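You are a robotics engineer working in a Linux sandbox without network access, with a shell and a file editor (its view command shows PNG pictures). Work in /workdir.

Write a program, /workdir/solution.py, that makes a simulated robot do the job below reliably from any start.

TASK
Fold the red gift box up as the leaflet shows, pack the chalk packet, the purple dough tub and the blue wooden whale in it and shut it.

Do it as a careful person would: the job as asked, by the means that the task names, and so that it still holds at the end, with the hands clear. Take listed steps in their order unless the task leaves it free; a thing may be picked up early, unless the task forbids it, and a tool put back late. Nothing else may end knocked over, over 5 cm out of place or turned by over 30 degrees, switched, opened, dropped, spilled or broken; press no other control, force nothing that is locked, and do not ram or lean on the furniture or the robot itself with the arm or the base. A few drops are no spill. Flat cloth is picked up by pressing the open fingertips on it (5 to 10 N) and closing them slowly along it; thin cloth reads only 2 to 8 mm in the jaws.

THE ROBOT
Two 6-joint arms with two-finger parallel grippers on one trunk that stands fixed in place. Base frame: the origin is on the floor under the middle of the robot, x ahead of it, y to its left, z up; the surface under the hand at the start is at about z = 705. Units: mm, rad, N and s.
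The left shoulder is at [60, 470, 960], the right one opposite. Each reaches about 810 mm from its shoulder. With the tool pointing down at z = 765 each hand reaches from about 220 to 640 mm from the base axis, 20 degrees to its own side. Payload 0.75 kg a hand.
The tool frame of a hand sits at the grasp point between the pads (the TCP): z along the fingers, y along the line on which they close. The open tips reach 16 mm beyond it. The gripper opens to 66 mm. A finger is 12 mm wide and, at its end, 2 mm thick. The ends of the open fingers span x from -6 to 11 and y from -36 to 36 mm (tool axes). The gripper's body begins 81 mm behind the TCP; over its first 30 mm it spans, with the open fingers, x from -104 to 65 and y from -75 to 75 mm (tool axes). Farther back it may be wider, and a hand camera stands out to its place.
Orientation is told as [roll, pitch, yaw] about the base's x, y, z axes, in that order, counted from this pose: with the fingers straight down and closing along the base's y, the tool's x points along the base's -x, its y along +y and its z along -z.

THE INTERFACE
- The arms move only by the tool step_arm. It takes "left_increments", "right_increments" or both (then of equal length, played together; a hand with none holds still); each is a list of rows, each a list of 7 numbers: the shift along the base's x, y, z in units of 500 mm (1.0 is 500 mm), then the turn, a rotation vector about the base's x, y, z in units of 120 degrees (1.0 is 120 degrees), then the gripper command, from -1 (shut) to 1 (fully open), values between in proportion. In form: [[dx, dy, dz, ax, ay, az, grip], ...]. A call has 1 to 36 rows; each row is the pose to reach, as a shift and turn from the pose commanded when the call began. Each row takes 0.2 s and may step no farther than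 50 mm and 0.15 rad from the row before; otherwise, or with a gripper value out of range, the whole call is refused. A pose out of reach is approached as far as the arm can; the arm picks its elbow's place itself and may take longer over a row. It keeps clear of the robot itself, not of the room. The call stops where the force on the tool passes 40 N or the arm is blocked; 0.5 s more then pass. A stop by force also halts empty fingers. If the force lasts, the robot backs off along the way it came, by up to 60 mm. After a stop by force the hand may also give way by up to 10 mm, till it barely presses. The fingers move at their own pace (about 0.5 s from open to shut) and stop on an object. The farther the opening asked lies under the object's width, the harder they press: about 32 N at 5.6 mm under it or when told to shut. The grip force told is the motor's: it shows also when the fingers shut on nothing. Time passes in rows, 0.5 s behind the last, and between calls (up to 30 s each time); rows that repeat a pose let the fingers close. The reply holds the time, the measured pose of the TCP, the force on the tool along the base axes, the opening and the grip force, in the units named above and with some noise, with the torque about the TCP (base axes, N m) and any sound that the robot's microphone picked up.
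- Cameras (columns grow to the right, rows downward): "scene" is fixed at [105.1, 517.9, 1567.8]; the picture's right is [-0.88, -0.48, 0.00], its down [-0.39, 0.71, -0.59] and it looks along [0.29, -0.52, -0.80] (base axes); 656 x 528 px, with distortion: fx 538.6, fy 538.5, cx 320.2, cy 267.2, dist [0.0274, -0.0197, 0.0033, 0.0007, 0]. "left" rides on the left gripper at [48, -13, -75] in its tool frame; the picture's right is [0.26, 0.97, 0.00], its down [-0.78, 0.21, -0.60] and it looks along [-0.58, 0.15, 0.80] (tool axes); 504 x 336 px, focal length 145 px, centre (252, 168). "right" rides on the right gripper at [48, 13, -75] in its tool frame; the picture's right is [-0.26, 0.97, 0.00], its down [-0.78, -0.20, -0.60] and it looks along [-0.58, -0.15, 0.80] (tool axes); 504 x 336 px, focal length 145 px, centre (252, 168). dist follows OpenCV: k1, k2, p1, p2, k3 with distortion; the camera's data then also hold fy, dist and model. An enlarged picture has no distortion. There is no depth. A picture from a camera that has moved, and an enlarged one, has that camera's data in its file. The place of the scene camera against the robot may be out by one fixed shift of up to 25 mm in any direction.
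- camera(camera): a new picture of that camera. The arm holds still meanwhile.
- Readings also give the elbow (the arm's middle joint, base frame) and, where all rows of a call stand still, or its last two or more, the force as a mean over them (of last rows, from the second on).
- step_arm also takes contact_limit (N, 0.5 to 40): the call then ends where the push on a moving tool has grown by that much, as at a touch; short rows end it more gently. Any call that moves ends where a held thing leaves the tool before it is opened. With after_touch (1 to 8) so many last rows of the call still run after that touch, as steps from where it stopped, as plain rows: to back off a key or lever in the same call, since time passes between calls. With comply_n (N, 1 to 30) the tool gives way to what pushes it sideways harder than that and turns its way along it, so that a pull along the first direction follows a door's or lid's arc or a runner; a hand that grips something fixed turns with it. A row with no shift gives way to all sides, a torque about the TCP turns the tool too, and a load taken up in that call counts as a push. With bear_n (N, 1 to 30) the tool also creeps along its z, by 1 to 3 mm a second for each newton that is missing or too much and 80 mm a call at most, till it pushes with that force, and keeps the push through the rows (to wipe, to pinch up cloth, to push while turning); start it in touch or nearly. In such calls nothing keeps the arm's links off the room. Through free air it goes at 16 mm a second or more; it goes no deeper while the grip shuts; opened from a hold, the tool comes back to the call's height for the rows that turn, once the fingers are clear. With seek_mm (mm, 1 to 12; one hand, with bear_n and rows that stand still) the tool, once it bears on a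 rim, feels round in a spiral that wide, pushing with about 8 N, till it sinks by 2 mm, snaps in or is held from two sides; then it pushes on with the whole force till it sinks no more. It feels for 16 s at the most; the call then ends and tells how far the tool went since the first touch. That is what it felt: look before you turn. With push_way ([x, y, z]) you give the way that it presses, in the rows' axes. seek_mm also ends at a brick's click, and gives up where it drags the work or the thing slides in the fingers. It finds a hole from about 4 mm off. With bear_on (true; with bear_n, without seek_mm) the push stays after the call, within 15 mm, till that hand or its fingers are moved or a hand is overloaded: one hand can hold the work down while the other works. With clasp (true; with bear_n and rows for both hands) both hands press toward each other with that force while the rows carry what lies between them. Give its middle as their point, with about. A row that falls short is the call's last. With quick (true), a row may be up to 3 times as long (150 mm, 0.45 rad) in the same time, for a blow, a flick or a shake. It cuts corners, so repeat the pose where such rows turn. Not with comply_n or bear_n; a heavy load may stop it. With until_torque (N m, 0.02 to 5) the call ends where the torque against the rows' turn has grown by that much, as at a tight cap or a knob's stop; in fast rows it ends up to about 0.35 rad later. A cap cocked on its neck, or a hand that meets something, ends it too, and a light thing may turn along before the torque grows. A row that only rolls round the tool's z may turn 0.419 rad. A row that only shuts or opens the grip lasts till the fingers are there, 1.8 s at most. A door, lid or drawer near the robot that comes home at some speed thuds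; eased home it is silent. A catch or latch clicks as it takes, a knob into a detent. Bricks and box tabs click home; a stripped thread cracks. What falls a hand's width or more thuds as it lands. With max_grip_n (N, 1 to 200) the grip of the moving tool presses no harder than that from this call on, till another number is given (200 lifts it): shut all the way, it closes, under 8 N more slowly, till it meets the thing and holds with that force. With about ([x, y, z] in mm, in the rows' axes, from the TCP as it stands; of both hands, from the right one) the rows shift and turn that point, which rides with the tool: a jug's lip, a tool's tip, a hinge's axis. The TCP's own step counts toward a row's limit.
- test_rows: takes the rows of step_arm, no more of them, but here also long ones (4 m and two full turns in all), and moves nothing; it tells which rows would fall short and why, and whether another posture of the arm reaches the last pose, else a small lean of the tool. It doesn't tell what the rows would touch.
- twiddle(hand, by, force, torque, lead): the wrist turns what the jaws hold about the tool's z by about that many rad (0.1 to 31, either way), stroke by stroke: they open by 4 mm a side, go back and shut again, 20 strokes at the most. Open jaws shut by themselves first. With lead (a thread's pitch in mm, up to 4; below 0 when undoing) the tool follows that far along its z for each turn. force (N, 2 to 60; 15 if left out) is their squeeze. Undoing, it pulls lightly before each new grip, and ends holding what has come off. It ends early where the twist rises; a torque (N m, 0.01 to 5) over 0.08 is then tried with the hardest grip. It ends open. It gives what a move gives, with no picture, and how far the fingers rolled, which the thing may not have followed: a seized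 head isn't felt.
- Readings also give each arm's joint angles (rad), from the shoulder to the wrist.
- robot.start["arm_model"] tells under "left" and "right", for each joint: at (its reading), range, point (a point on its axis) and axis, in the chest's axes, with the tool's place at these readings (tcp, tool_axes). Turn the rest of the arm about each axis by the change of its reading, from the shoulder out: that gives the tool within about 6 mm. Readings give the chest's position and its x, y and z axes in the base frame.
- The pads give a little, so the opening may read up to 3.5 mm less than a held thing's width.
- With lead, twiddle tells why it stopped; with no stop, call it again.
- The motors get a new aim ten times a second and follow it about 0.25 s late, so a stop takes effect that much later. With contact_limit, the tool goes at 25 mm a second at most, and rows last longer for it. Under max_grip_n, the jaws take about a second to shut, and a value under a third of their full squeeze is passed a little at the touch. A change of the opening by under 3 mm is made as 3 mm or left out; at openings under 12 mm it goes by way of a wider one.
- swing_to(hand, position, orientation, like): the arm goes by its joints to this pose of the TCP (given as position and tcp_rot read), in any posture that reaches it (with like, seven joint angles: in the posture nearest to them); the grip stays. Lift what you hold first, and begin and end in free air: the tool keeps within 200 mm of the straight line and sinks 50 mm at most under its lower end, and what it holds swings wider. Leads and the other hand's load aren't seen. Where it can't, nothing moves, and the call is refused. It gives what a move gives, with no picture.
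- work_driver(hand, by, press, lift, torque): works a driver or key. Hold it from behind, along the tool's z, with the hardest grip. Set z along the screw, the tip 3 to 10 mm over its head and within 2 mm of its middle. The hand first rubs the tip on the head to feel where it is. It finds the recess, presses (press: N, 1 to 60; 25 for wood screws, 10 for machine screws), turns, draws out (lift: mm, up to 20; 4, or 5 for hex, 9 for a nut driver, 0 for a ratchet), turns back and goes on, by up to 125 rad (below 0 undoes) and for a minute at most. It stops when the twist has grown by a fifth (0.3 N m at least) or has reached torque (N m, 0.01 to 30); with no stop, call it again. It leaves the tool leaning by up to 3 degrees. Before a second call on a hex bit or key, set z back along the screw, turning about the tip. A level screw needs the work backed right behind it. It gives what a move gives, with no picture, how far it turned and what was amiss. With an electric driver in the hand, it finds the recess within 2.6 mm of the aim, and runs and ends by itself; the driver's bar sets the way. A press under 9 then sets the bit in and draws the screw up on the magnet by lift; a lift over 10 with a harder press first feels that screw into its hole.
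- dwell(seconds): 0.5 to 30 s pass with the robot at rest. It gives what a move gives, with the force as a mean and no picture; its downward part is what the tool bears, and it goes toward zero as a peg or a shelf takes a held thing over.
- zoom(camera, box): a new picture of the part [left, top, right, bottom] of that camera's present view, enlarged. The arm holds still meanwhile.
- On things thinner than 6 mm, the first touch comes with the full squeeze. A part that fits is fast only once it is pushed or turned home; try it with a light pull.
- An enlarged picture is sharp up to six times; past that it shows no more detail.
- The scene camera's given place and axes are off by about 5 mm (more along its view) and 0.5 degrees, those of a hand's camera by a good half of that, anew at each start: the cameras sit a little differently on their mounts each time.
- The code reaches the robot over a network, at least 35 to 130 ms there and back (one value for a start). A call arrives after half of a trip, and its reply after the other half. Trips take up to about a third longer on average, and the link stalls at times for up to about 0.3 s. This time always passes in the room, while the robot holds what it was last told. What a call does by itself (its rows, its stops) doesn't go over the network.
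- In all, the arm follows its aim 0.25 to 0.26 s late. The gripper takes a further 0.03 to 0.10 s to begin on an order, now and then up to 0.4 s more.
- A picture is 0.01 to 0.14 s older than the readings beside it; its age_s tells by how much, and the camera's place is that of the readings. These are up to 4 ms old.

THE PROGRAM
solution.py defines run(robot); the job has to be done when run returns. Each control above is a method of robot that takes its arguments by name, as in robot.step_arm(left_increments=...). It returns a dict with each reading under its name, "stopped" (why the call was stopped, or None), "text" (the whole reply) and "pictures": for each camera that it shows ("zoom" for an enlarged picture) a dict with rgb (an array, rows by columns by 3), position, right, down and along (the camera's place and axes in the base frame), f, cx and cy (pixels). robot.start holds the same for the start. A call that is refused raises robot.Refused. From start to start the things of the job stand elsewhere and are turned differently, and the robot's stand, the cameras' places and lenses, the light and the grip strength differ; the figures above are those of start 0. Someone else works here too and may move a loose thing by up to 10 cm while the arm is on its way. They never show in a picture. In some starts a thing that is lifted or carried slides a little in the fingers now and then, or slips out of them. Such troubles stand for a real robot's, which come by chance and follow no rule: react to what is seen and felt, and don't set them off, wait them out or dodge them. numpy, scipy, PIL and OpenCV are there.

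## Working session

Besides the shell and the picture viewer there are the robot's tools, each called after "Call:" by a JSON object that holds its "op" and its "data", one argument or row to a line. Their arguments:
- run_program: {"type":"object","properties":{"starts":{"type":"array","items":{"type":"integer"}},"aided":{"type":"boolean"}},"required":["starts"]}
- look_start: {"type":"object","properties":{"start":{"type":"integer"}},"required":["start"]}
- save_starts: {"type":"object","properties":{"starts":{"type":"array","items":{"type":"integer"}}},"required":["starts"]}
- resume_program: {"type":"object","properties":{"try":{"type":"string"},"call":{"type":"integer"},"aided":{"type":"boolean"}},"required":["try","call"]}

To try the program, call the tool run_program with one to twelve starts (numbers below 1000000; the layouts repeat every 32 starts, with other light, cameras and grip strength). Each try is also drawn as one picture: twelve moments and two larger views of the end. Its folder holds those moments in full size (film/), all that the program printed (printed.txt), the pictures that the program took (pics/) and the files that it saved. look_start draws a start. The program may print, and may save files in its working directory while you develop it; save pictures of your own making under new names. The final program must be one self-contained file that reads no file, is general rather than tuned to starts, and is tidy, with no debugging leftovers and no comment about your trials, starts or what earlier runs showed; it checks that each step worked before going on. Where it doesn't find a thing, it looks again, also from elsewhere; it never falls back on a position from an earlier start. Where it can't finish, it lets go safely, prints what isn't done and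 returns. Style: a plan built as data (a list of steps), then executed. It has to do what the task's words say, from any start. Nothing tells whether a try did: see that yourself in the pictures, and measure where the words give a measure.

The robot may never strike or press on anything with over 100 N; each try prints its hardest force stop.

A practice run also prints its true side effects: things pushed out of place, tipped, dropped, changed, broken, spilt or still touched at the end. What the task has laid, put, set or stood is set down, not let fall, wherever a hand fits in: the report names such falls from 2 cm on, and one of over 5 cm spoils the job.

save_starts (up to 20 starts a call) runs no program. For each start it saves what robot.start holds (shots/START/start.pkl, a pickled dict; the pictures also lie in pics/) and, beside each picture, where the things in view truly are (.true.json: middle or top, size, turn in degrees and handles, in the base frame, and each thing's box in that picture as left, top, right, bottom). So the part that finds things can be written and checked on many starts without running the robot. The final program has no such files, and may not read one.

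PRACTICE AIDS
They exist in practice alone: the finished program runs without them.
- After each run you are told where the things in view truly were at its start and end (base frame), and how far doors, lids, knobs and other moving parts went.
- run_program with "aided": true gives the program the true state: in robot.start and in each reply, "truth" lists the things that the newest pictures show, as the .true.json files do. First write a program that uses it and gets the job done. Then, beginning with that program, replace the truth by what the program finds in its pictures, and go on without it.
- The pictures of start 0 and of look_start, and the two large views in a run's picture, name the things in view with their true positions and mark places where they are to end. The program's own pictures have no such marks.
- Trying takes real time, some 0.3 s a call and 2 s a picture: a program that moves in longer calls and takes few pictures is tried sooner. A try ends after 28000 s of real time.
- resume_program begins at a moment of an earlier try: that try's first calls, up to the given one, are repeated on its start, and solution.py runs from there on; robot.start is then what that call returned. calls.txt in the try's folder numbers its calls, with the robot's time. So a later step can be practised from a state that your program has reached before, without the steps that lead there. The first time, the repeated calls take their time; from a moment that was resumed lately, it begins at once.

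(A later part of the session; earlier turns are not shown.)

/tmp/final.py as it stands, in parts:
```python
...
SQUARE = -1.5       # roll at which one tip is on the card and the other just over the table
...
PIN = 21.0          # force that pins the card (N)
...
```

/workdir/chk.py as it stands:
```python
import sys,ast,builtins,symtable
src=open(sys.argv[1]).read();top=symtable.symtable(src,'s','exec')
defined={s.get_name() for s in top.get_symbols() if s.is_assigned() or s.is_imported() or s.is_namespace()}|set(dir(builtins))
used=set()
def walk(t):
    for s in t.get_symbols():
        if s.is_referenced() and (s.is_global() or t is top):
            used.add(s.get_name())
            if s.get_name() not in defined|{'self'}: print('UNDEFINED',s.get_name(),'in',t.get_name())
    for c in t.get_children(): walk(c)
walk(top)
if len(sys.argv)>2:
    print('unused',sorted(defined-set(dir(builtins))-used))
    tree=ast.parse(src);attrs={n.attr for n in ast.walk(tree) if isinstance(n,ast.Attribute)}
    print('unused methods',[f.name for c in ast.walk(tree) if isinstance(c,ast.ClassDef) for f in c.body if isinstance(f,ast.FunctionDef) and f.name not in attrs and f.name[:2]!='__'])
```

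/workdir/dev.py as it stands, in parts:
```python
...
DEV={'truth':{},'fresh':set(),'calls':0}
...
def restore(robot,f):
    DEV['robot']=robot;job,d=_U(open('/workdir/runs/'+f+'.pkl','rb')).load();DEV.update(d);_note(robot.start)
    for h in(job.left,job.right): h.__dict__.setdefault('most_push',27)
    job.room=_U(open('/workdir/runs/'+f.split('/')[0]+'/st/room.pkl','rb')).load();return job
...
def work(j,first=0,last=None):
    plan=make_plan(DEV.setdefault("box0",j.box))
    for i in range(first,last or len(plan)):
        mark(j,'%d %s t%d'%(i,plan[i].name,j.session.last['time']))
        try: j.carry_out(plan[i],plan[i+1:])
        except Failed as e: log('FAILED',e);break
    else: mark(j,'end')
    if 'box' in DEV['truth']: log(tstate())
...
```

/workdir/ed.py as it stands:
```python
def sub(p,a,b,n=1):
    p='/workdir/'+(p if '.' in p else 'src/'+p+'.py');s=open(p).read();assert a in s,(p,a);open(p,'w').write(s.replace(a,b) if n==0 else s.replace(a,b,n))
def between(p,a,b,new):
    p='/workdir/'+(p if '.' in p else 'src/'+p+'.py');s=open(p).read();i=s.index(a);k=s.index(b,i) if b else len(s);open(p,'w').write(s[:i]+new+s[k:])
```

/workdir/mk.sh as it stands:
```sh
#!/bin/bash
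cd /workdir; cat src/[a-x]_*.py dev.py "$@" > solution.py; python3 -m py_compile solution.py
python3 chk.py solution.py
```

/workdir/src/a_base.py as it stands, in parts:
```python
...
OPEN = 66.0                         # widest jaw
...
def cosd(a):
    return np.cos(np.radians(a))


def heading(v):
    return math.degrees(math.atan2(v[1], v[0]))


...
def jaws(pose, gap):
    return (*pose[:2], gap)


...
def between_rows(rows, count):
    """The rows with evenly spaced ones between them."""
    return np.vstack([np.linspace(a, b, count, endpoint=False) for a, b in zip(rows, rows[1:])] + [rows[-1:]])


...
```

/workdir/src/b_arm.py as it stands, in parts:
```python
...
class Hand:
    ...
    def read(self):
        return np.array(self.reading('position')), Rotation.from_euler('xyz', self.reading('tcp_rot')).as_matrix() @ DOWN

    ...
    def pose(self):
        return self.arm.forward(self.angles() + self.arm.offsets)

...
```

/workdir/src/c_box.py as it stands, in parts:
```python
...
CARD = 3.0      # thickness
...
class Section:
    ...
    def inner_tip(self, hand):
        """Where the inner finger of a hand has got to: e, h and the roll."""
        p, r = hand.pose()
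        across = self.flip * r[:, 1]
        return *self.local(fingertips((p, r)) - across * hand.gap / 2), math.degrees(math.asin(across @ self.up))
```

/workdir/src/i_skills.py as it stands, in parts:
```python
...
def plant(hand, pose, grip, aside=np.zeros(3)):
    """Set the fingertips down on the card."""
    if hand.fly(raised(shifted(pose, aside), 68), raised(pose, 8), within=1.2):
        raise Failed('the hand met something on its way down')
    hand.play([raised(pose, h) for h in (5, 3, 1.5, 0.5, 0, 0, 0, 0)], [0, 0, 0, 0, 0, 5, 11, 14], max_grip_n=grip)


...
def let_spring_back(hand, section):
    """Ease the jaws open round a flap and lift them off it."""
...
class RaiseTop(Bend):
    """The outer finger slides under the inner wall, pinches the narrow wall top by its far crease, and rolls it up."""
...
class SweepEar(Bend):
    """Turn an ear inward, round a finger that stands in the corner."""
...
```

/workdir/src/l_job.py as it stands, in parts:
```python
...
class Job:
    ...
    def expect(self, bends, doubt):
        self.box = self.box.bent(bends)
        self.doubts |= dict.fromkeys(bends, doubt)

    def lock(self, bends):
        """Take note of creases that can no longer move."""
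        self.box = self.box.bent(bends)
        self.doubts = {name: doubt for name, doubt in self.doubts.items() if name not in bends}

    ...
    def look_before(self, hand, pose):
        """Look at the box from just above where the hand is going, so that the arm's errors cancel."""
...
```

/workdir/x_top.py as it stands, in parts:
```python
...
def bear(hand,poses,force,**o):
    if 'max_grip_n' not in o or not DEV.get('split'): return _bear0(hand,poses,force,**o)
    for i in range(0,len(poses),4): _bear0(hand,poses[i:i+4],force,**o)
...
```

```bash
cd /workdir && cat src/l_job.py src/m_plan.py src/y_run.py src/k_shut.py dev.py
```

```text
# ---------------------------------------------------------------- the job

class Job:
    """The two hands, and what is known of the box, the presents and the room."""

    def __init__(self, robot):
        self.session = Session(robot)
        self.left, self.right = Hand(self.session, 'left'), Hand(self.session, 'right')
        self.box = self.room = None
        self.doubts = {}        # how far each bend may be off (degrees)
        self.places = {}        # where each present was last seen, and its yaw
        self.surveyed = False   # whether the box has been seen whole since it was last touched

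    # ---- getting about

    @property
    def safe_height(self):
        return max(TABLE + 50, self.box.top if self.box else 0) + 45

    def over(self, hand, pose):
        return hand.arm.pulled_in(raised(pose, max(0, self.safe_height - fingertips(pose)[2])))

    def approach(self, hand, pose):
        """Bring an empty hand to a pose from above."""
        if fingertips(hand.pose())[2] < self.safe_height - 10:
            hand.move(self.over(hand, hand.goal))
        if hand.gap < OPEN - 2:
            hand.move((None, None, OPEN), (None,), (None,), max_grip_n=200)
        hand.swing(self.over(hand, pose))
        if fingertips(pose)[2] < self.safe_height and hand.fly(hand.arm.pulled_in(pose)):
            raise Failed('the hand met something on its way down')

    def park(self, hand):
        spot = np.array([330, 1.1 * hand.arm.shoulder[1], TABLE + 320])
        if np.linalg.norm(hand.pose()[0] - spot) > 40:
            self.approach(hand, (spot, DOWN))

    def make_way_for(self, hand):
        self.park(self.right if hand is self.left else self.left)

    def look_at(self, hand, point, yaws, distance, slants=()):
        self.approach(hand, lookout(hand, self.room, point, yaws, distance, slants))

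    # ---- keeping track of the box

    def expect(self, bends, doubt):
        self.box = self.box.bent(bends)
        self.doubts |= dict.fromkeys(bends, doubt)

    def lock(self, bends):
        """Take note of creases that can no longer move."""
        self.box = self.box.bent(bends)
        self.doubts = {name: doubt for name, doubt in self.doubts.items() if name not in bends}

    def refit(self, box, cam, spread, least_share):
        """Fit the box to a picture, and keep the result if enough of its edges bear it out."""
        box, covariance, share = fit_box(box, cam, spread, self.doubts)
        if share > least_share:
            self.box = box
            left = np.maximum(2.5, 1.5 * np.sqrt(np.diag(covariance)[6:]))
            self.doubts = {name: min(doubt, new, 8) for (name, doubt), new in zip(self.doubts.items(), left)}
        return share > least_share

    def rescan(self, box, cam, fresh, least_share):
        """Search a picture for bends that have just changed, given with their doubts, and then fit the whole box."""
        for name, doubt in fresh.items():
            box = fit_box(box, cam, [4, 4, 1, 0.2, 0.2, 1.5], {other: 3 for other in self.doubts if other != name})[0]
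            box = box.bent({name: scan_bend(box, cam, name, doubt)})
        return self.refit(box, cam, [4, 4, 2, 0.3, 0.3, 1.5], least_share)

    def survey(self):
        """Find the box and its bends from high above it, looking wider and from elsewhere if need be."""
        fresh, yaws = {name: doubt for name, doubt in self.doubts.items() if doubt > 10}, np.array([0, 180])
        for reach, turned, distance in ((40, 0, 420), (160, 0, 460), (260, 70, 460), (260, -70, 460)):
            cam = self.overview(reach, turned + yaws, distance, [*fresh] if reach < 100 else [])
            box = locate_box(self.box, cam, reach, self.box.yaw + np.arange(-reach / 4, reach / 4 + 1, 5))[0]
            if self.rescan(box, cam, fresh, 0.8 - reach / 1500):
                break
        else:
            raise Failed('the box is not to be seen')
        unsure = {name: doubt for name, doubt in fresh.items() if self.doubts[name] > 5}
        if unsure:
            self.rescan(self.box, self.overview(40, yaws + 50, 330, [*unsure], 1), unsure, 0.7)
        self.box, self.surveyed = self.box.placed(*self.box.origin[:2], self.box.yaw), True

    def overview(self, reach, yaws, distance, panels=(), across=0):
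        """A picture of the box, from over its middle or from over the outer edges of some panels."""
        corners = np.vstack(self.box.corners())
        middle = (corners.min(0) + corners.max(0)) / 2
        if panels:
            outer = np.vstack([SAMPLES[name][0] for name in panels]).mean(0) * 1.15
            x, y, z = self.box.local(middle)
            point = self.box.at(x + across * (outer[0] - x), min(outer[1], self.box.local(corners)[:, 1].max()), z)
        self.look_at(self.left, point if panels else middle, self.box.yaw + yaws, distance)
        return self.left.view(corners + reach * np.sign(corners - middle) * (1, 1, 0))

    def tell_apart(self, cam, states, doubt):
        """Take the box to be in that one of some states which fits a picture best. Gives it, and the share of edges found."""
        fits = []
        for bends in states:
            box = locate_box(self.box.bent(bends), cam, 60, self.box.yaw + np.arange(-15, 16, 5))[0]
            fits.append((*fit_box(box, cam, [4, 4, 2, 0.3, 0.3, 1.5], {}), bends))
        box, _, share, bends = max(fits, key=lambda fit: fit[2])
        self.box = box.placed(*box.origin[:2], box.yaw)
        self.expect(bends, doubt)
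        return bends, share

    def look_before(self, hand, pose):
        """Look at the box from just above where the hand is going, so that the arm's errors cancel."""
        self.surveyed = False
        self.approach(hand, raised(pose, 110))
        cam = hand.view()
        if not self.refit(self.box, cam, [3, 3, 2, 0.3, 0.3, 0.7], 0.65):
            self.doubts = dict.fromkeys(self.doubts, 10)
            if not self.refit(self.box, cam, [5, 5, 2, 0.3, 0.3, 1.5], 0.5):
                raise Failed('the box is not where it was')

    # ---- keeping track of the presents

    def on_ground(self, place):
        """The point of the box's floor, the tray's floor or the table under a place."""
        return np.r_[place[:2], TABLE + (CARD if self.box.holds(place) else TRAY_FLOOR * self.room.in_tray(place))]

    def find(self, present):
        """Look for a present where it was last, then farther round, then in the box and in the tray."""
        last = self.places[present.name][0]
        for point, reach, yaws in ((last, 110, (0, 180)), (last, 220, (90, -90)), (self.box.origin, 220, (45, -135)),
                                   (self.room.tray[0], 260, (45, -135))):
            hand, point = self.left if point[1] > 0 else self.right, self.on_ground(point)
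            self.make_way_for(hand)
            self.look_at(hand, point, yaws, 200 + reach)
            cam = hand.view(point + block(*[(-reach - 40, reach + 40)] * 2, 0, 0))
            seen = present.find(cam, point, reach, self.room.is_open)
            if seen:
                self.places[present.name] = self.on_ground(seen[0]), seen[1]
                return
        raise Failed(f'the {present.name} is not to be seen')

    # ---- moving the box

    def take_wall(self, hand, pose, force):
        if hand.fly(jaws(shifted(pose, -55 * pose[1][:, 2]), 38), jaws(pose, 38), within=1.5):
            raise Failed('the hand met something on its way down')
        hand.move((None, None, 0), (None,), (None,), max_grip_n=force)
        if not 1 < hand.gap < 14:
            raise Failed('the hand has missed the wall')

    def leave_wall(self, hand):
        hand.move((None, None, 34), (None,), (None,))
        hand.move(shifted(hand.goal, -60 * hand.goal[1][:, 2]))

    def handles(self, box):
        """Poses by which the box can be moved: holding a side that stands, or else pressing on its floor."""
        sides = [name for name in ('left side', 'right side') if box.bends[name] > 60]
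        if not sides:
            return [Section(box.at(0, y), box.axes[:, axis], Z, flip).pose(0, CARD, 0, OPEN, 0)
                    for y, axis in ((40, 0), (40, 1)) for flip in (1, -1)]
        return [box.section(name, flip).pose(*(26 * toward(box.bends[name])[:2]), box.bends[name] - 90, 0, 0)
                for name in sides for flip in (1, -1)]

    def move_box(self, route):
        """Slide the box along the route, as far as one hold can take it. True if that is about all the way."""
        hand = self.left
        tracks = list(zip(*[self.handles(self.box.placed(*place)) for place in route]))

        def range_of(index):
            eases = [float(ease_of(hand, self.room, *stacked(tracks[index][:n + 1]))) for n in range(len(route))]
            clear = self.box.distance(on_hand(BODY, *tracks[index][0][:2])).min() > 5
            return clear, sum(ease > 0.2 for ease in eases), eases[-1] if eases[-1] > 0.2 else eases[0]

        index = max(range(len(tracks)), key=range_of)
        count = max(2, range_of(index)[1])
        self.look_before(hand, tracks[index][0])
        first = self.handles(self.box)[index]
        track = [shifted(pose, first[0] - tracks[index][0][0]) for pose in tracks[index][:count]]
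        if first[2] == OPEN:
            plant(hand, first, 8)
            bear(hand, hand.path([first, *track, track[-1]], step=8), 12)
            hand.move(raised(jaws(hand.pose(), OPEN), 40))
        else:
            self.take_wall(hand, first, 20)
            hand.move(*[raised(pose, 1) for pose in track], (None,), step=12, swivel=0.06)
            self.leave_wall(hand)
        moved = self.box.placed(*route[count - 1])
        self.places |= {name: (moved.at(*self.box.local(place)), yaw + moved.yaw - self.box.yaw)
                        for name, (place, yaw) in self.places.items() if self.box.holds(place)}
        self.box = moved
        return count >= len(route) - 1

    def make_room(self, step, later):
        """Move the box till the hands can do this step, and give the variant that they do most easily."""
        arrived = True
        for moves in range(6):
            places = Places(self.box, self.room, False)
            eases = step.eases(self, places, [places.here])[:, 0]
            if max(eases) > 0.55 - 0.1 * moves and arrived:
                break
            handles = self.handles(self.box)
            route = find_route(self.box, self.room, [{self.left: [pose]} for pose in handles], handles[0][2] < OPEN,
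                               [partial(other.eases, self) for other in (step, *later[:7])])
            if len(route) < 2:
                break
            arrived = self.move_box(route)
            self.survey()
        if max(eases) < 0.05:
            raise Failed('there is no place where the hands can do it')
        return step.variants[int(np.argmax(eases))]

    # ---- getting to know the place

    def calibrate(self, hand, first, point, box, trust):
        pictures = [first]
        for pose in calibration_poses(hand.arm, point):
            if is_clear(self.room, pose):
                hand.fly(pose)
                pictures.append(hand.picture())
        box, agreeing = calibrate(hand.arm, pictures, box, trust)
        hand.goal = (*hand.pose(), OPEN)
        return box, agreeing, pictures

    def find_blank(self):
        """Find the flat blank, and learn the left arm's errors from it. Gives the pictures taken."""
        for x, y, yaw in ((400, 280, 0), (400, 280, 180), (380, 100, 90), (380, 480, -90)):
            point = np.array([x, y, TABLE])
            self.look_at(self.left, point, (yaw,), 460)
            first = self.left.picture()
            box, cover = locate_box(Box(point, np.eye(3)), self.left.arm.camera(first), 280, np.arange(0, 360, 6))
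            if cover > 0.4:
                point = np.clip(box.origin, (350, 250, 0), (450, 400, TABLE))
                box, agreeing, pictures = self.calibrate(self.left, first, point, box, 40)
                if agreeing >= 4:
                    self.box = box
                    return pictures
        raise Failed('the flat box is not to be seen')

    def find_presents(self):
        """Find the tray and what lies in it. Gives the tray and the pictures taken."""
        hand, pictures, point = self.right, [], np.array([420, -150, TABLE + TRAY_FLOOR])
        for yaw, reach in ((90, 260), (90, 200), (-90, 260), (0, 260), (180, 260)):
            self.look_at(hand, point, (yaw,), 440)
            pictures.append(hand.picture(point + block((-reach, reach), (-reach, reach), 0, 0)))
            cam = hand.arm.camera(pictures[-1])
            tub = TUB.find(cam, point, reach)
            if tub and np.linalg.norm(tub[0] - point) < 40:
                found = {present: present.find(cam, tub[0], 125) for present in (CHALK, TUB, WHALE)}
                if all(found.values()):
                    self.places = {present.name: place for present, place in found.items()}
                    return find_tray(cam, tub[0]), pictures
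            point = tub[0] if tub else point
        raise Failed('the presents are not to be seen')

    def look_round(self):
        self.park(self.right)
        pictures = self.find_blank()
        for y, yaw in ((420, 0), (130, 0), (480, -90)):
            self.look_at(self.left, np.array([520, y, TABLE]), (yaw,), 440)
            pictures.append(self.left.picture())
        cams = [self.left.arm.camera(picture) for picture in pictures]
        self.survey()
        self.park(self.left)
        end = min((self.box.at(0, y) for y in (-110, 230)), key=lambda point: point[1])
        self.look_at(self.right, end, (90, -90), 420)
        pictures = self.calibrate(self.right, self.right.picture(), end, self.box, 5)[2]
        tray, more = self.find_presents()
        self.room = Room(cams + [self.right.arm.camera(picture) for picture in pictures + more], self.box, tray)
        self.park(self.right)

    # ---- working through the plan

    def let_go(self):
        """Open both hands and lift them clear."""
        for hand in (self.left, self.right):
            if fingertips(hand.pose())[2] < self.safe_height - 10:
                if hand.gap > 25 and hand.squeeze > 4:
                    hand.touch(fingertips(hand.pose())[2] - TABLE)
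                hand.move(jaws(hand.pose(), min(OPEN, hand.gap + 20)), (None,), (None,), max_grip_n=200)
                hand.move(self.over(hand, hand.goal))
        self.park(self.right)

    def carry_out(self, step, later):
        """Try a step till it is seen to be done."""
        tries, mishaps = 0, 0
        while True:
            if not self.surveyed:
                self.survey()
            if step.done(self) or tries >= step.tries and step.will_do(self):
                return
            if tries >= step.tries:
                raise Failed('it has not worked in several tries')
            try:
                variant = self.make_room(step, later)
                self.surveyed = False
                step.perform(self, variant)
                tries += 1
            except Failed:
                mishaps, self.surveyed = mishaps + 1, False
                if mishaps > 4:
                    raise
                self.let_go()

# ---------------------------------------------------------------- the plan

def make_plan(box):
    """The steps in the leaflet's order. The flap is creased less than the wings, since its spring holds the lid shut."""
    sides = ('right', 'left') if box.axes[0, 0] > 0 else ('left', 'right')
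    side, wing = Flap(51.5), Flap(43)
    return [
        *[Crease(f'{name} side', 72, side, most=160, inmost=-25) for name in sides],
        *[SweepEar(f'{name} {end} ear', 58) for end in ('front', 'back') for name in sides],
        Crease('inner wall', 34, Flap(50.5), most=95, inmost=-3, hold=0.5),
        RaiseTop('wall top', 43),
        Crease('front wall', 45, Flap(58), most=92, inmost=-23),
        *[Crease(f'{name} side', 79, side, most=97, inmost=-30) for name in sides],
        RollIn(),
        *[Crease(f'{name} lid wing', 90, wing, most=160, inmost=-30, slack=4) for name in sides],
        Crease('lid flap', 60, wing, most=130, inmost=-30, slack=6, hold=0.5),
        *[TuckEar(f'{name} back ear', 86, slack=4) for name in sides],
        RaiseLid('back wall', 30),
        Pack(CHALK, (-34, 0), 90),
        Pack(TUB, (34, 39), 90),
        Pack(WHALE, (33, -19), 0),
        Shut(),
    ]


def run(robot):
    job, to_do = Job(robot), None
    try:
        job.look_round()
        to_do = make_plan(job.box)
        while to_do:
            job.carry_out(to_do[0], to_do[1:])
            to_do.pop(0)
        print('The box is folded, packed and shut.')
    except Failed as why:
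        print(f'Stopped, since {why}. Not done:', ', '.join(step.name for step in to_do) if to_do else 'the whole job')
    try:
        job.let_go()
        job.park(job.left)
    except Failed as why:
        print(f'The hands could not be taken clear, since {why}.')
# ---------------------------------------------------------------- shutting

class Shut(Step):
    """The left hand swings the lid over and presses it home; the right one steadies the box and then steers the flap into it."""

    name, variants, moving = 'shut the lid', list(product((0, 180), (0, 30, -30))), offspring('lid')
    # The bends of the back wall and the lid, and the lean of the left hand.
    OVER = [(60, 12, 62), (75, 14, 62), (88, 17, 58), (89, 40, 50), (89, 58, 45)]
    HOME = [(88, 85, 36), (89, 89, 30), (90, 91, 28)]
    # The right fingertip's e and h from the front crease, and its lean.
    STEADY, RISE = [(22, 70, 42), (20, 42, 42), (CARD + 3, 42, 42)], [(26, 55, 45), (30, 135, 55), (14, 135, 55)]
    # The left hand's course as above, with the right fingertip's e and h.
    STEER = [(89, 58, 45, 14, 135), (89, 58, 45, -10, 110), (88, 64, 45, -14, 96), (87, 70, 45, -17, 82),
             (87, 75, 45, -20, 72), (87, 79, 43, -21, 68), (87, 82, 42, -12, 68)]
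    # The bends of the back wall, the lid and its flap when shut, and when more and more open.
    STATES = [dict(zip(('back wall', 'lid', 'lid flap'), bends))
              for bends in ((88, 92, 88), (86, 82, 92), (85, 73, 85), (82, 64, 75), (78, 57, 75), (70, 45, 75))]

    def __init__(self):
        self.misses, self.shut = 0, False

    def on_lid(self, box, flip, wall, lid, lean):
        back = box.section('back wall')
        axes = tool(heading(back.out) + flip, heading(back.out), lean)
        return back.point(*lid_point(wall, lid, 105)) - (TIP + 2) * axes[:, 2], axes, 40

    def in_front(self, box, slant, e, h, lean=55):
        front = box.section('front wall')
        axes = tool(heading(front.out) + slant + 180, heading(front.out) + slant, lean)
        return front.point(e, h) - TIP * axes[:, 2], axes, 0

    def swing_over(self, box, flip):
        """The left hand's way from behind the lid, as it stands, till the wings are in the box."""
        wall, lid = box.bends['back wall'], box.bends['lid']
        ahead = [at for at in self.OVER[:-1] if sum(at[:2]) > wall + lid] + self.OVER[-1:]
        first = self.on_lid(box, flip, wall, lid, ahead[0][2])
        clear = (25 + 40 * max(0, cosd(wall + lid))) * box.axes[:, 1] + 25 * max(0, -cosd(wall + lid)) * Z
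        return [shifted(first, clear), first, *[self.on_lid(box, flip, *at) for at in ahead]]

    def tracks(self, job, variant):
        flip, slant = variant
        return {job.left: self.swing_over(job.box, flip) + [self.on_lid(job.box, flip, *self.HOME[-1])],
                job.right: [self.in_front(job.box, slant, *at) for at in self.STEADY + self.RISE + [self.STEER[-2][3:]]]}

    def done(self, job):
        return self.shut

    def perform(self, job, variant):
        (flip, slant), left, right = variant, job.left, job.right
        behind, over = partial(self.on_lid, job.box, flip), self.swing_over(job.box, flip)
        job.park(left)
        job.look_before(right, self.in_front(job.box, slant, *self.STEADY[-1]))
        in_front = partial(self.in_front, job.box, slant)
        right.fly(*[in_front(*at) for at in self.STEADY], within=1.5)
        job.approach(left, over[0])
        left.move(*over[1:], (None,), step=5)
        right.move(*[in_front(*at) for at in self.RISE], step=8)
        rows = between_rows(self.STEER, 6) - (0, 0, 0, 3 * self.misses, 0)
        stopped = play_together({left: [behind(*row[:3]) for row in rows], right: [in_front(*row[3:]) for row in rows]},
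                                contact_limit=16)
        right.move(in_front(20, 85), in_front(28, 150), step=8)
        if not stopped:
            left.move(*[behind(*at) for at in self.HOME], (None,), (None,), step=2, contact_limit=12)
        left.move(raised(shifted(left.goal, 20 * job.box.axes[:, 1]), 110), step=8)
        job.park(right)
        self.misses += 1
        self.inspect(job)

    def inspect(self, job):
        """See from the side, by its outline, how far the lid stands open."""
        middle = job.box.at(0, 0, 60)
        slants = [(job.box.yaw + side, lean) for lean in (45, 35) for side in (180, 0, -135, -45, -90, 135, 45)]
        job.look_at(job.left, middle, (0, 90, 180, -90), 320, slants)
        bends, share = job.tell_apart(job.left.view(middle + block((-150, 150), (-150, 150), -60, 90)), self.STATES, 4)
        self.shut = job.surveyed = bends is self.STATES[0] and share > 0.6


# ---- development harness
import pickle, os, sys
np.set_printoptions(precision=1,suppress=True,linewidth=200)
_LOG=[]
def log(*a):
    if not _LOG: _LOG.append(open('log.txt','w'))
    print(*a,file=_LOG[0],flush=True)
class _P(pickle.Pickler):
    def persistent_id(s,o):
        if isinstance(o,type) and o.__module__==Session.__module__: return o.__name__
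        if o is DEV.get('robot',0): return 'ROBOT'
class _U(pickle.Unpickler):
    def persistent_load(s,n): return DEV['robot'] if n=='ROBOT' else globals()[n]
DEV={'truth':{},'fresh':set(),'calls':0}
def _note(r):
    if r.get('truth'): DEV['fresh']=set()
    for t in r.get('truth',[]) or []:
        k=t['name'].replace('red gift box','').strip() or 'box';DEV['truth'][k]=t;DEV['fresh'].add(k)
_call0=Session.call
def _call(s,name,**kw):
    DEV['calls']+=1
    r=_call0(s,name,**kw);_note(r)
    if 'left_position' in r:
        s.last={k:v for k,v in r.items() if k not in('pictures','truth')}
        extra=[l for l in r['text'].split('\n') if not re.match(r'(time|(left|right)(_position|_tcp_rot|_ft_force|_wrist_torque|_finger_gap|_gripper_force|_joint|_elbow|_mean force| joints)|chest|stopped|truth|stops so far)',l) and l.strip()]
        st=r['stopped'] and r['stopped'].replace('the force on the tool ','').split('(the read')[0].replace('the commanded pose is now the measured one','C=M').replace('(left hand): ','').replace('stopped in ','')
        if extra or (st and 'as much as' not in st): log('  call',DEV['calls'],name,st,extra or '')
    return r
Session.call=_call
def mark(job,tag=''):
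    os.makedirs('st',exist_ok=True)
    if job.room is not None and job.room.clear.dtype!='f4': job.room.clear=job.room.clear.astype('f4')
    room,job.room=job.room,None
    if room is not None and not os.path.exists('st/room.pkl'): _P(open('st/room.pkl','wb')).dump(room)
    _P(open('st/%d.pkl'%DEV['calls'],'wb')).dump((job,{k:v for k,v in DEV.items() if k!='robot'}));job.room=room;log('== mark',DEV['calls'],tag)
def restore(robot,f):
    DEV['robot']=robot;job,d=_U(open('/workdir/runs/'+f+'.pkl','rb')).load();DEV.update(d);_note(robot.start)
    for h in(job.left,job.right): h.__dict__.setdefault('most_push',27)
    job.room=_U(open('/workdir/runs/'+f.split('/')[0]+'/st/room.pkl','rb')).load();return job
def begin(robot): DEV['robot']=robot;_note(robot.start)
def truebox():
    truth=DEV['truth'];b=truth['box'];c=np.array(b['centre'])
    M={'back wall':(0,76.6),'front wall':(0,-76.6),'right side':(91.5,0),'left side':(-91.5,0)}
    F={'lid':(0,127.6),'lid flap':(0,270.7),'right lid wing':(87,199.3),'left lid wing':(-87,199.3)}
    if all(abs(truth[k]['now'])<2 for k in('lid','back wall') if k in truth): M.update(F)
    A=[(0,0)];B=[c[:2]]
    for k,v in M.items():
        if k in DEV['fresh']: A+=[v];B+=[truth[k]['pivot'][:2]]
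    A=np.array(A)@[1,1j];B=np.array(B)@[1,1j]
    r=np.sum((B-B.mean())*np.conj(A-A.mean()))+5000*np.exp(1j*np.radians(b['yaw']));r/=abs(r);t=B.mean()-r*A.mean()
    return Box([t.real,t.imag,705],turn(Z,np.degrees(np.angle(r))),{k:truth[k]['now'] for k in PANELS if k in truth})
def short(k): return ''.join(w[0] for w in k.split())
def tstate():
    T=DEV['truth'];b=T['box']
    return ' '.join('%s=%.0f'%(short(k),t['now']) for k,t in sorted(T.items()) if k in PANELS and k in DEV['fresh'] and abs(t['now'])>0.9)+' @%d,%d,%d y%d t%d'%(*b['centre'],b['yaw'],b['tilt'])+('' if 'box' in DEV['fresh'] else ' STALE')
_fit0=fit_box
def fit_box(*a):
    r=_fit0(*a);DEV['share']=r[2];return r
_refit0=Job.refit
def _refit(j,box,cam,spread,least):
    before=dict(j.doubts);prior=j.box;ok=_refit0(j,box,cam,spread,least);kind='S' if spread[0]>3 else 'l'
    os.makedirs('looks',exist_ok=True);T=truebox() if 'box' in DEV['truth'] else None
    pickle.dump(dict(cam={k:v for k,v in cam.items() if k!='red'},truth=T and T.__dict__,fresh=set(DEV['fresh']),prior=prior.__dict__,doubts=before,kind=kind,got=j.box.__dict__),open('looks/%03d.pkl'%DEV['calls'],'wb'))
    b=j.box;out=[]
    for k in PANELS:
        t=T.bends[k] if T and k in DEV['fresh'] else None
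        if before.get(k,0)>6.5 or t is not None and abs(t-b.bends[k])>5: out.append('%s=%.0f/%s'%(short(k),b.bends[k],'?' if t is None else '%.0f'%t))
    log(' ',kind,DEV['calls'],'%.2f'%DEV['share'],'' if ok else 'REJECT','%d,%d/%d'%(*b.origin[:2],b.yaw),T and (b.origin-T.origin).round().astype(int),*out,('TILT %d'%DEV['truth']['box']['tilt'] if T and DEV['truth']['box']['tilt']>2 else ''))
    return ok
Job.refit=_refit
_room0=Job.make_room
def _room(j,step,later):
    try: v=_room0(j,step,later)
    except Failed as e: log(' ROOM',e);raise
    P=Places(j.box,j.room,False);log(' try',v,'ease %.1f'%step.eases(j,P,[P.here]).max(),*(np.round(step.course(j.box)[1])[[0,-1],0] if isinstance(step,Crease) else ()));return v
Job.make_room=_room
_move0=Job.move_box
def _move(j,route): log(' move',route[0].round(),route[-1].round(),len(route));return _move0(j,route)
Job.move_box=_move
_go0=Job.let_go
def _go(j): log(' MISHAP',DEV['calls'],sys.exc_info()[1]);_go0(j)
Job.let_go=_go
def work(j,first=0,last=None):
    plan=make_plan(DEV.setdefault("box0",j.box))
    for i in range(first,last or len(plan)):
        mark(j,'%d %s t%d'%(i,plan[i].name,j.session.last['time']))
        try: j.carry_out(plan[i],plan[i+1:])
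        except Failed as e: log('FAILED',e);break
    else: mark(j,'end')
    if 'box' in DEV['truth']: log(tstate())
_choose0=Pack.choose
def _choose(s,j):
    r=_choose0(s,j);z=r[1][1][:,2];log(' carry',r[0].name,'lean %.0f roll %.0f'%(np.degrees(np.arcsin(z[0])),np.degrees(np.arcsin(z[1]))),r[2].round(),r[3].round());return r
Pack.choose=_choose
_pf0=Present.find
def _pf(s,cam,centre,reach,allowed=None):
    r=_pf0(s,cam,centre,reach,allowed);t=DEV['truth'].get(s.name) if s.name in DEV['fresh'] else None
    if reach>30 or not r: log('  f',DEV['calls'],short(s.name),reach,r and (r[0][:2].round(),round(r[1])),t and ((np.array(t['centre'])-(r[0] if r else 0)).round(),round(t['yaw']),round(t['tilt'])))
    return r
Present.find=_pf
_insp0=Shut.inspect
def _insp(s,j):
    global fit_box
    keep,got=fit_box,[]
    def spy(box,cam,*a): r=keep(box,cam,*a);got.append((r[2],cam));return r
    prior=j.box;fit_box=spy
    try: _insp0(s,j)
    finally: fit_box=keep
    T=truebox() if 'box' in DEV['truth'] else None;os.makedirs('looks',exist_ok=True)
    pickle.dump(dict(cam={k:v for k,v in got[0][1].items() if k!='red'},truth=T and T.__dict__,prior=prior.__dict__,got=j.box.__dict__,kind='I'),open('looks/I%03d.pkl'%DEV['calls'],'wb'))
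    log(' inspect',DEV['calls'],*['%.2f'%g[0] for g in got],s.shut,T and tstate())
Shut.inspect=_insp
_tell0=Job.tell_apart
def _tell(s,cam,states,doubt):
    r=_tell0(s,cam,states,doubt);log(' told',states.index(r[0]),'%.2f'%r[1],'box' in DEV['truth'] and tstate());return r
Job.tell_apart=_tell
```

```bash
cd /workdir && grep -n "class RaiseTop" -A42 runs/110_start68/solution.py; grep -n "class FirmRoot" -A45 runs/102_start4/solution.py; cat x_top.py; cat r.py full.py brief.sh
```

```text
1305:class RaiseTop(Bend):
1306-    """The outer finger slides under the inner wall, and then pushes the narrow wall top over by its far crease."""
1307-
1308-    tries = 7
1309-    # That fingertip's e and h.
1310-    PUSH = between_rows(np.array([(8.3, 2), (8.2, 3), (6, 7), (2, 11), (-3, 13), (-7, 14), (-7, 14)]), 3)
1311-
1312-    def poses(self, box, flip):
1313-        section, (r, t) = box.section('wall top', flip), box.frames()['inner wall']
1314-        anchor = min(-20, section.local(r @ (0, -185, 0) + t)[0] - OPEN + 3.5)
1315-        gap, tips = self.PUSH[0, 0] - anchor, self.PUSH - (anchor, CARD)
1316-        under = zip([SQUARE, SQUARE, 0, 4, 8, 10, 10, 8, 5, 2, -1, *[-2] * 3], [OPEN, OPEN, *np.linspace(62, gap, 10), gap, gap])
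1317-        return ([section.pose(anchor, CARD, *at) for at in under]
1318-                + [jaws(section.pose(anchor - pull, CARD, heading(tip), np.linalg.norm(tip)), np.linalg.norm(tip) - 5)
1319-                   for pull, tip in zip(np.linspace(0, 8, len(tips)), tips)])
1320-
1321-    def perform(self, job, flip):
1322-        hand = job.left
1323-        job.look_before(hand, self.poses(job.box, flip)[0])
1324-        section, poses = job.box.section('wall top', flip), self.poses(job.box, flip)
1325-        plant(hand, poses[0], 16, 18 * section.out)
1326-        bear(hand, poses, 25)
1327-        let_spring_back(hand, section)
1328-        job.expect({'wall top': 45}, 15)
1329-        job.lock({'inner wall': job.box.bends['inner wall']})
1330-
1331-
1332-class SweepEar(Bend):
1333-    """Turn an ear inward, round a finger that stands in the corner."""
1334-
1335-    grip, push, hold, back_to, rest = 8, 14, 0.5, 7, 72
1336-
1337-    def poses(self, box, flip):
1338-        return ear_poses(box, self.panel, flip)
1339-
1340-    def stroke(self, hand, poses):
1341-        return hand.path([poses[0], poses[0], *poses, (None, None, poses[-1][2] - 4), (None,)], swivel=0.08)
1342-
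1343-    def perform(self, job, flip):
1344-        hand, side = job.left, PANELS[self.panel][0]
1345-        job.look_before(hand, self.poses(job.box, flip)[0])
1346-        poses = self.poses(job.box, flip)
1347-        plant(hand, poses[0], self.grip)
1279:class FirmRoot(Bend):
1280-    """The outer finger slides under the inner wall up to the narrow wall top, and pinches that upright."""
1281-
1282-    def poses(self, box, flip):
1283-        section, (r, t) = box.section('wall top', flip), box.frames()['inner wall']
1284-        anchor = section.local(r @ (0, -185, 0) + t)[0] - OPEN + 3.5
1285-        gap = 8.3 - anchor
1286-        under = zip([SQUARE, SQUARE, 0, 4, 8, 10, 10, 8, 5, 2, 0, *[SQUARE] * 3], [OPEN, OPEN, *np.linspace(62, gap, 10), gap, gap])
1287-        over = zip([SQUARE, SQUARE, *np.linspace(0, 44, 14), 44, 44], gap - np.r_[0, 0, np.linspace(1, 9, 14), 9, 9])
1288-        return ([section.pose(anchor, CARD, *at) for at in under]
1289-                + [jaws(section.pose(anchor, CARD, roll, gap), max(0, gap - 8)) for roll, gap in over])
1290-
1291-    def perform(self, job, flip):
1292-        hand = job.left
1293-        job.look_before(hand, self.poses(job.box, flip)[0])
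1294-        section, poses = job.box.section('wall top', flip), self.poses(job.box, flip)
1295-        plant(hand, poses[0], 14, 14 * section.out)
1296-        bear(hand, poses, 26)
1297-        job.session.call('dwell', seconds=30)
1298-        let_spring_back(hand, section)
1299-        job.expect({'wall top': 65}, 20)
1300-        job.expect({'inner wall': job.box.bends['inner wall']}, 6)
1301-
1302-
1303-class SweepEar(Bend):
1304-    """Turn an ear inward, round a finger that stands in the corner."""
1305-
1306-    grip, push, hold, back_to, rest = 8, 14, 0.5, 7, 72
1307-
1308-    def poses(self, box, flip):
1309-        return ear_poses(box, self.panel, flip)
1310-
1311-    def stroke(self, hand, poses):
1312-        return hand.path([poses[0], poses[0], *poses, (None, None, poses[-1][2] - 4), (None,)], swivel=0.08)
1313-
1314-    def perform(self, job, flip):
1315-        hand, side = job.left, PANELS[self.panel][0]
1316-        job.look_before(hand, self.poses(job.box, flip)[0])
1317-        poses = self.poses(job.box, flip)
1318-        plant(hand, poses[0], self.grip)
1319-        bear(hand, self.stroke(hand, poses), self.push)
1320-        job.session.call('dwell', seconds=self.hold)
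1321-        off = hand.pose()[0] - poses[-1][0] + 4 * Z
1322-        hand.move((poses[-1][0] + off,), (None,), *[shifted(pose, off) for pose in poses[:self.back_to - 1:-1]], swivel=0.12)
1323-        hand.move(raised(hand.goal, 70))
1324-        job.expect({self.panel: self.rest}, 20)
_bear0=bear
def bear(hand,poses,force,**o):
    if 'max_grip_n' not in o or not DEV.get('split'): return _bear0(hand,poses,force,**o)
    for i in range(0,len(poses),4): _bear0(hand,poses[i:i+4],force,**o)
_rt0=RaiseTop.perform
def _rt(self,job,flip):
    base=Session.call;pl=plant
    def plant2(hand,*a): pl(hand,*a);trace(job,('front wall','wall top','inner wall'),job.box.section('wall top',flip))
    globals()['plant']=plant2
    try: _rt0(self,job,flip)
    finally: Session.call=base;globals()['plant']=pl
RaiseTop.perform=_rt
def run(robot):
    j=restore(robot,'110_start68/st/257');DEV['split']=1
    work(j,7,8)
def run(robot):
    begin(robot);j=Job(robot)
    try: j.look_round()
    except Failed as e: log('FAILED',e);return
    work(j)
    j.let_go();j.park(j.left)
#!/bin/bash
# brief.sh RUN [from] : one line a step, with the panel's estimate/truth after each look
python3 - "$@" <<'P'
import sys,glob,re
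for d in sorted(glob.glob('/workdir/runs/%s*'%sys.argv[1])):
    print('####',d.split('/')[-1]);out=[];key=None;first=int(sys.argv[2]) if len(sys.argv)>2 else 0;on=first==0
    for l in open(d+'/log.txt'):
        l=re.sub(r' +',' ',l.strip())
        m=re.match(r'== mark (\d+) (\d+) (.*) t(\d+)',l)
        if m:
            on=int(m[2])>=first;name=m[3].replace('fold the ','');key=''.join(w[0] for w in name.split());keys=[key]+(['iw'] if key=='wt' else [])
            if m[3].startswith('roll') or m[3].startswith('click'): keys=['fw','wt','iw']
            if on: out.append('\n%s@%s %s:'%(m[2],m[1],key[:5]))
        elif not on or key is None:
            if on and ('FAIL' in l or 'REJ' in l): out.append(l[:60])
        elif re.match(r'[Sl] \d',l):
            t=l.split();v=[x.split('=')[1] if len(keys)==1 else x for x in t if x.split('=')[0] in keys]
            if 'REJECT' in l: out.append('REJ'+t[0]+t[2])
            elif t[0]=='S': out.append(','.join(v) or '.')
            if 'TILT' in l: out.append('TILT')
        elif l.startswith('try'): out.append('|'+re.sub(r'try (.*) ease (\S+).*',r'e\2',l))
        elif l.startswith('move'): out.append('>'+','.join(re.findall(r'-?\d+',l.split('] [')[1])[:3]))
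        elif l.startswith('call'):
            out.append('~' if 'left the tool' in l else '['+re.sub(r'call (\d+) \w+ (None )?',r'\1 ',l).replace('passed its limit at ','')[:70]+']')
        elif l.startswith('f '): out.append('f' if 'None' not in l.split('(')[0] else 'f-')
        elif l.startswith('carry'): out.append(' '.join(l.split()[1:6]))
        elif l.startswith('== mark'): out.append('\n'+l[8:])
        elif re.match(r'\d+ s[tw] tips',l): pass
        elif 'None' not in l: out.append('{'+l[:170]+'}')
    print(' '.join(out).replace(' \n','\n').strip())
    p=[l for l in open(d+'/printed.txt').read().splitlines() if l.strip()]
    if p: print('PRINTED',p[-3:])
P
```

```bash
cd /workdir && cat x_trace.py; cat runs/112*/log.txt | cut -c1-170 | head -60
```

```text
def trace(j,names,section=None,pics=False):
    base=Session.call
    def call(s,name,**kw):
        r=base(s,name,**kw)
        if name in('step_arm','swing_to') and DEV.get('trace',1):
            h=j.left
            if fingertips(h.pose())[2]>705+70: return r
            sec=section or j.box.section('front wall');T=DEV['truth'];b=T['box']
            p,R=h.pose();tip=sec.local(fingertips((p,R)))
            log(' ',DEV['calls'],name[:2],'tips',tip.round(),'in %.1f %.1f r%.0f'%sec.inner_tip(h),'gap %.1f sq %.0f'%(h.gap,h.squeeze),'F',np.round(h.reading('ft_force')),' '.join('%s=%.0f'%(short(k),T[k]['now']) for k in names if k in DEV['fresh']),'@%d,%d,%d t%d'%(*b['centre'],b['tilt']),'STOP'*bool(r['stopped']))
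            if pics: base(s,'camera',camera='scene')
        return r
    Session.call=call
== mark 257 7 fold the wall top t528
 try -1 ease 2.3
  l 260 0.99  451,460/-19 [ 1 -3 -1] rbe=69/74 
  263 st tips [1. 6.] in -4.1 6.2 r-6 gap 9.9 sq 6 F [-3. -1. 24.] fw=-0 wt=7 iw=71 @452,467,706 t0 
  264 st tips [-0.  6.] in -4.3 6.5 r-1 gap 8.2 sq 15 F [ 2. -5. 16.] fw=-0 wt=13 iw=76 @452,467,706 t0 
  265 st tips [-1.  8.] in -4.7 6.8 r18 gap 7.6 sq 13 F [-5. -3. 28.] fw=-0 wt=33 iw=76 @452,467,706 t0 
  266 st tips [-1.  9.] in -3.2 7.6 r39 gap 5.0 sq 19 F [-4. -4. 25.] fw=-0 wt=34 iw=98 @452,467,707 t0 
  267 st tips [-2.  9.] in -2.7 7.7 r48 gap 3.3 sq 18 F [-4. -4. 24.] fw=-0 wt=26 iw=116 @452,467,707 t0 
  268 st tips [-2.  9.] in -2.7 7.6 r48 gap 3.0 sq 19 F [-4. -5. 28.] fw=-0 wt=23 iw=120 @452,467,707 t0 
  269 st tips [27. 28.] in -1.2 9.9 r32 gap 66.0 sq 0 F [ 3. -1. -1.] fw=-0 wt=12 iw=65 @450,470,707 t0 
  S 274 0.94  450,466/-19 [ 1 -3 -1] wt=32/12 iw=45/65 rbe=69/74 
 try -1 ease 2.3
  l 277 0.89  451,467/-19 [ 1 -3  0] wt=32/12 iw=45/65 rbe=69/74 
  284 st tips [3. 5.] in -5.2 5.7 r-6 gap 16.8 sq 6 F [-1. -2. 21.] fw=-0 wt=16 iw=69 @449,467,706 t0 
  285 st tips [3. 5.] in -5.0 5.8 r-4 gap 15.8 sq 20 F [ 0. -2. 22.] fw=-0 wt=20 iw=73 @449,467,706 t0 
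  286 st tips [2. 6.] in -5.4 5.8 r3 gap 15.2 sq 17 F [-1. -3. 22.] fw=-0 wt=33 iw=75 @449,467,706 t0 
  287 st tips [1. 7.] in -5.7 5.7 r10 gap 14.5 sq 17 F [-2. -3. 26.] fw=-0 wt=43 iw=77 @449,467,706 t0 
  288 st tips [1. 8.] in -5.8 6.1 r16 gap 13.5 sq 20 F [-6. -3. 29.] fw=-0 wt=58 iw=68 @449,467,706 t0 
  289 st tips [4. 8.] in 0.1 6.2 r18 gap 8.6 sq 10 F [-2. -5. 26.] fw=-0 wt=48 iw=71 @449,467,706 t0 
  290 st tips [35. 15.] in 3.2 6.8 r15 gap 66.0 sq 0 F [2. 1. 1.] fw=-0 wt=25 iw=65 @447,470,707 t0 
  S 295 0.91  448,470/-20 [ 2  1 -3] wt=44/25 iw=45/65 
== mark 295 end
iw=65 lbe=76 lfe=78 ls=73 rbe=74 rfe=74 rs=73 wt=25 @447,470,707 y-21 t0
```

```bash
cd /workdir && cat > /tmp/e.py <<'E'
exec(open('ed.py').read())
between('i_skills','class RaiseTop(Bend):','class SweepEar(Bend):','''class RaiseTop(Bend):
    """The outer finger slides under the inner wall, pinches the narrow wall top by its far crease, and rolls it up."""

    tries, ANCHOR = 6, -15
    # How far that fingertip has come in since the pinch, and its height over the pinning one.
    ARC = np.array([(0, -2.2), (0.7, -1.9), (1.2, -0.7), (2, 0.6), (3, 1.8), (4.3, 2.8), (5.8, 3.5), (7.3, 3.9), (9, 4)])

    def __init__(self, panel, goal):
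        super().__init__(panel, goal)
        self.raised = False

    def done(self, job):
        """A stroke may bend the inner wall instead, which looks the same but feels different."""
        return self.raised and super().done(job)

    def rolling(self, section, gap):
        tips = between_rows(self.ARC, 2) * (-1, 1) + (gap, 0)
        return [jaws(section.pose(self.ANCHOR - 3, CARD, heading(tip), np.linalg.norm(tip)), 0) for tip in tips]

    def poses(self, box, flip):
        section = box.section('wall top', flip)
        under = zip([SQUARE, SQUARE, 0, 4, 8, 10, 10, 8, 5, 2, -2, -5], [OPEN, OPEN, *np.linspace(62, 26, 10)])
        return [section.pose(self.ANCHOR, CARD, *at) for at in under] + self.rolling(section, 22)[::16]

    def perform(self, job, flip):
        hand = job.left
        job.look_before(hand, self.poses(job.box, flip)[0])
        section, (*under, pinch, _) = job.box.section('wall top', flip), self.poses(job.box, flip)

        def outer_tip():
            e, _, roll = section.inner_tip(hand)
            return e + hand.gap * cosd(roll)

        plant(hand, under[0], 8, 18 * section.out)
        if not bear(hand, under + [pinch] * 5, PIN) and hand.squeeze > 2 and hand.gap > 13:
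            poses, before = self.rolling(section, hand.gap), outer_tip()
            bear(hand, poses[:1] * 2 + poses + poses[-1:] * 2, 26, max_grip_n=17)
            self.raised |= before - outer_tip() > 6
        let_spring_back(hand, section)
        job.expect({'wall top': 48}, 15)
        job.lock({'inner wall': job.box.bends['inner wall']})


''')
E
python3 /tmp/e.py; cat > r.py <<'E'
def run(robot):
    j=restore(robot,'110_start68/st/257');DEV['split']=1
    RaiseTop.tries=2
    work(j,7,8)
E
./mk.sh x_trace.py x_top.py r.py
```

```text
(no output)
```

Call:
{"op": "resume_program", "data": {
  "try": "110_start68",
  "call": 257,
  "aided": true
}}

```text
start 68: the program ran to its end; ended at 576 s after 30 calls; force stops 0; side effects: none; picture: runs/113_start68/film.png
truly, at the start (base frame, mm): red gift box middle [451.0, 311.0, 706.0], turned -17.0 degrees; chalk packet middle [596.0, -128.0, 720.0], turned -86.0 degrees; red gift box inside top [451.0, 313.0, 708.0], turned -17.0 degrees; purple dough tub middle [510.0, -137.0, 725.0], turned -91.0 degrees; blue wooden whale middle [427.0, -120.0, 720.0], turned -99.0 degrees; red gift box wall top middle [412.0, 186.0, 706.0], turned to -0.0 degrees (shut 90.0, open 0.0); red gift box inner wall middle [404.0, 159.0, 706.0], turned to -0.0 degrees (shut 90.0, open 0.0); red gift box front wall middle [421.0, 214.0, 706.0], turned to -0.0 degrees (shut 90.0, open 0.0); red gift box left front ear middle [309.0, 248.0, 706.0], turned to -0.0 degrees (shut 90.0, open 0.0); tray of presents middle [510.0, -127.0, 712.0], turned -91.0 degrees; red gift box right front ear middle [532.0, 179.0, 706.0], turned to -0.0 degrees (shut 90.0, open 0.0); red gift box left side middle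 [339.0, 346.0, 706.0], turned to -0.0 degrees (shut 90.0, open 0.0); red gift box right side middle [563.0, 277.0, 706.0], turned to 0.0 degrees (shut 90.0, open 0.0); red gift box back wall middle [481.0, 409.0, 706.0], turned to -0.0 degrees (shut 90.0, open 0.0); red gift box left back ear middle [370.0, 443.0, 706.0], turned to 0.0 degrees (shut 90.0, open 0.0); middle birch drawer middle [481.0, -178.0, 591.0], slid to 0.0 (shut 0.0, open 304.0)
truly, at the end (base frame, mm): red gift box middle [457.0, 486.0, 707.0], turned -21.0 degrees; chalk packet middle [596.0, -128.0, 720.0], turned -86.0 degrees; red gift box inside top [458.0, 487.0, 708.0], turned -21.0 degrees; purple dough tub middle [510.0, -137.0, 725.0], turned -91.0 degrees; blue wooden whale middle [427.0, -120.0, 720.0], turned -99.0 degrees; red gift box inner wall middle [404.0, 347.0, 728.0], turned to 44.6 degrees (shut 90.0, open 0.0); red gift box left front ear middle [362.0, 437.0, 739.0], turned to 78.3 degrees (shut 90.0, open 0.0); red gift box right front ear middle [495.0, 384.0, 739.0], turned to 73.8 degrees (shut 90.0, open 0.0); red gift box wall top middle [410.0, 363.0, 707.0], turned to 10.8 degrees (shut 90.0, open 0.0); red gift box front wall middle [421.0, 390.0, 707.0], turned to -0.1 degrees (shut 90.0, open 0.0); red gift box left side middle [364.0, 521.0, 731.0], turned to 72.7 degrees (shut 90.0, open 0.0); red gift box right side middle [549.0, 451.0, 731.0], turned to 73.2 degrees (shut 90.0, open 0.0); red gift box left back ear middle [417.0, 587.0, 739.0], turned to 75.7 degrees (shut 90.0, open 0.0); red gift box right back ear middle [554.0, 536.0, 739.0], turned to 74.0 degrees (shut 90.0, open 0.0); glockenspiel mallet middle [612.0, -370.0, 713.0], turned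 -90.0 degrees; sponge middle [635.0, -585.0, 721.0]
truly, parts that move: red gift box wall top turns from 90 (shut) to 0 (open) degrees: -0 at the start, -0 to 27.5 on the way, 10.8 at the end; red gift box inner wall turns from 90 (shut) to 0 (open) degrees: -0 at the start, -0 to 76.4 on the way, 44.6 at the end; red gift box front wall turns from 90 (shut) to 0 (open) degrees: -0 at the start, -0.4 to 1 on the way, -0.1 at the end; red gift box left front ear turns from 90 (shut) to 0 (open) degrees: -0 at the start, -0 to 78.6 on the way, 78.3 at the end; red gift box right front ear turns from 90 (shut) to 0 (open) degrees: -0 at the start, -0 to 74.1 on the way, 73.8 at the end; red gift box left side turns from 90 (shut) to 0 (open) degrees: -0 at the start, -0 to 72.7 on the way, 72.7 at the end; red gift box right side turns from 90 (shut) to 0 (open) degrees: 0 at the start, 0 to 73.2 on the way, 73.2 at the end; red gift box back wall turns from 90 (shut) to 0 (open) degrees: -0 at the start, -0.2 to 0.1 on the way, 0 at the end
```

```bash
cd /workdir && cat $(ls -d runs/* | sort -V | tail -1)/log.txt | cut -c1-150
```

```text
== mark 257 7 fold the wall top t528
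 try -1 ease 3.0
  l 260 0.98  451,460/-19 [ 1 -3 -1] rbe=69/74 
  263 st tips [5. 5.] in -7.3 6.4 r-5 gap 25.1 sq 0 F [-2. -6. 14.] fw=-0 wt=5 iw=62 @451,464,706 t0 
  264 st tips [24. 20.] in -7.6 11.0 r15 gap 66.0 sq 0 F [-2.  0.  1.] fw=1 wt=1 iw=45 @451,471,707 t0 
  S 269 0.95  451,467/-20 [ 0 -3 -1] wt=2/1 rbe=67/74 
 try -1 ease 2.9
  l 272 0.98  452,467/-20 [ 1 -3  0] rbe=67/74 
  275 st tips [3. 5.] in -11.9 6.4 r-5 gap 29.4 sq 5 F [-2. -5. 19.] fw=-0 wt=5 iw=64 @452,470,707 t0 
  276 st tips [-1.  6.] in -11.2 6.2 r-4 gap 20.1 sq 15 F [-0. -1. 20.] fw=-0 wt=9 iw=76 @452,470,707 t0 
  277 st tips [-1.  6.] in -11.5 6.0 r-0 gap 20.1 sq 15 F [-4. -0. 30.] fw=-0 wt=14 iw=76 @452,470,707 t0 
  278 st tips [-2.  7.] in -11.5 6.2 r5 gap 19.8 sq 16 F [-4.  0. 26.] fw=-0 wt=20 iw=76 @452,470,707 t0 
  279 st tips [-2.  8.] in -11.8 6.4 r9 gap 19.5 sq 15 F [-5. -1. 27.] fw=-0 wt=25 iw=76 @452,470,707 t0 
  280 st tips [-2.  8.] in -11.6 6.2 r11 gap 19.1 sq 16 F [-4. -2. 27.] fw=-0 wt=27 iw=76 @452,470,707 t0 
  281 st tips [-2.  8.] in -11.8 6.0 r11 gap 19.1 sq 16 F [-3. -3. 38.] fw=-0 wt=28 iw=76 @452,470,707 t0 
  282 st tips [21. 16.] in -11.3 7.6 r15 gap 66.0 sq 0 F [ 1.  1. -1.] fw=-0 wt=11 iw=45 @457,486,707 t0 
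  S 287 0.95  457,482/-20 [ 1 -3 -1] wt=11/11 rbe=66/74 
FAILED it has not worked in several tries
iw=45 lbe=76 lfe=78 ls=73 rbe=74 rfe=74 rs=73 wt=11 @457,486,707 y-21 t0
```

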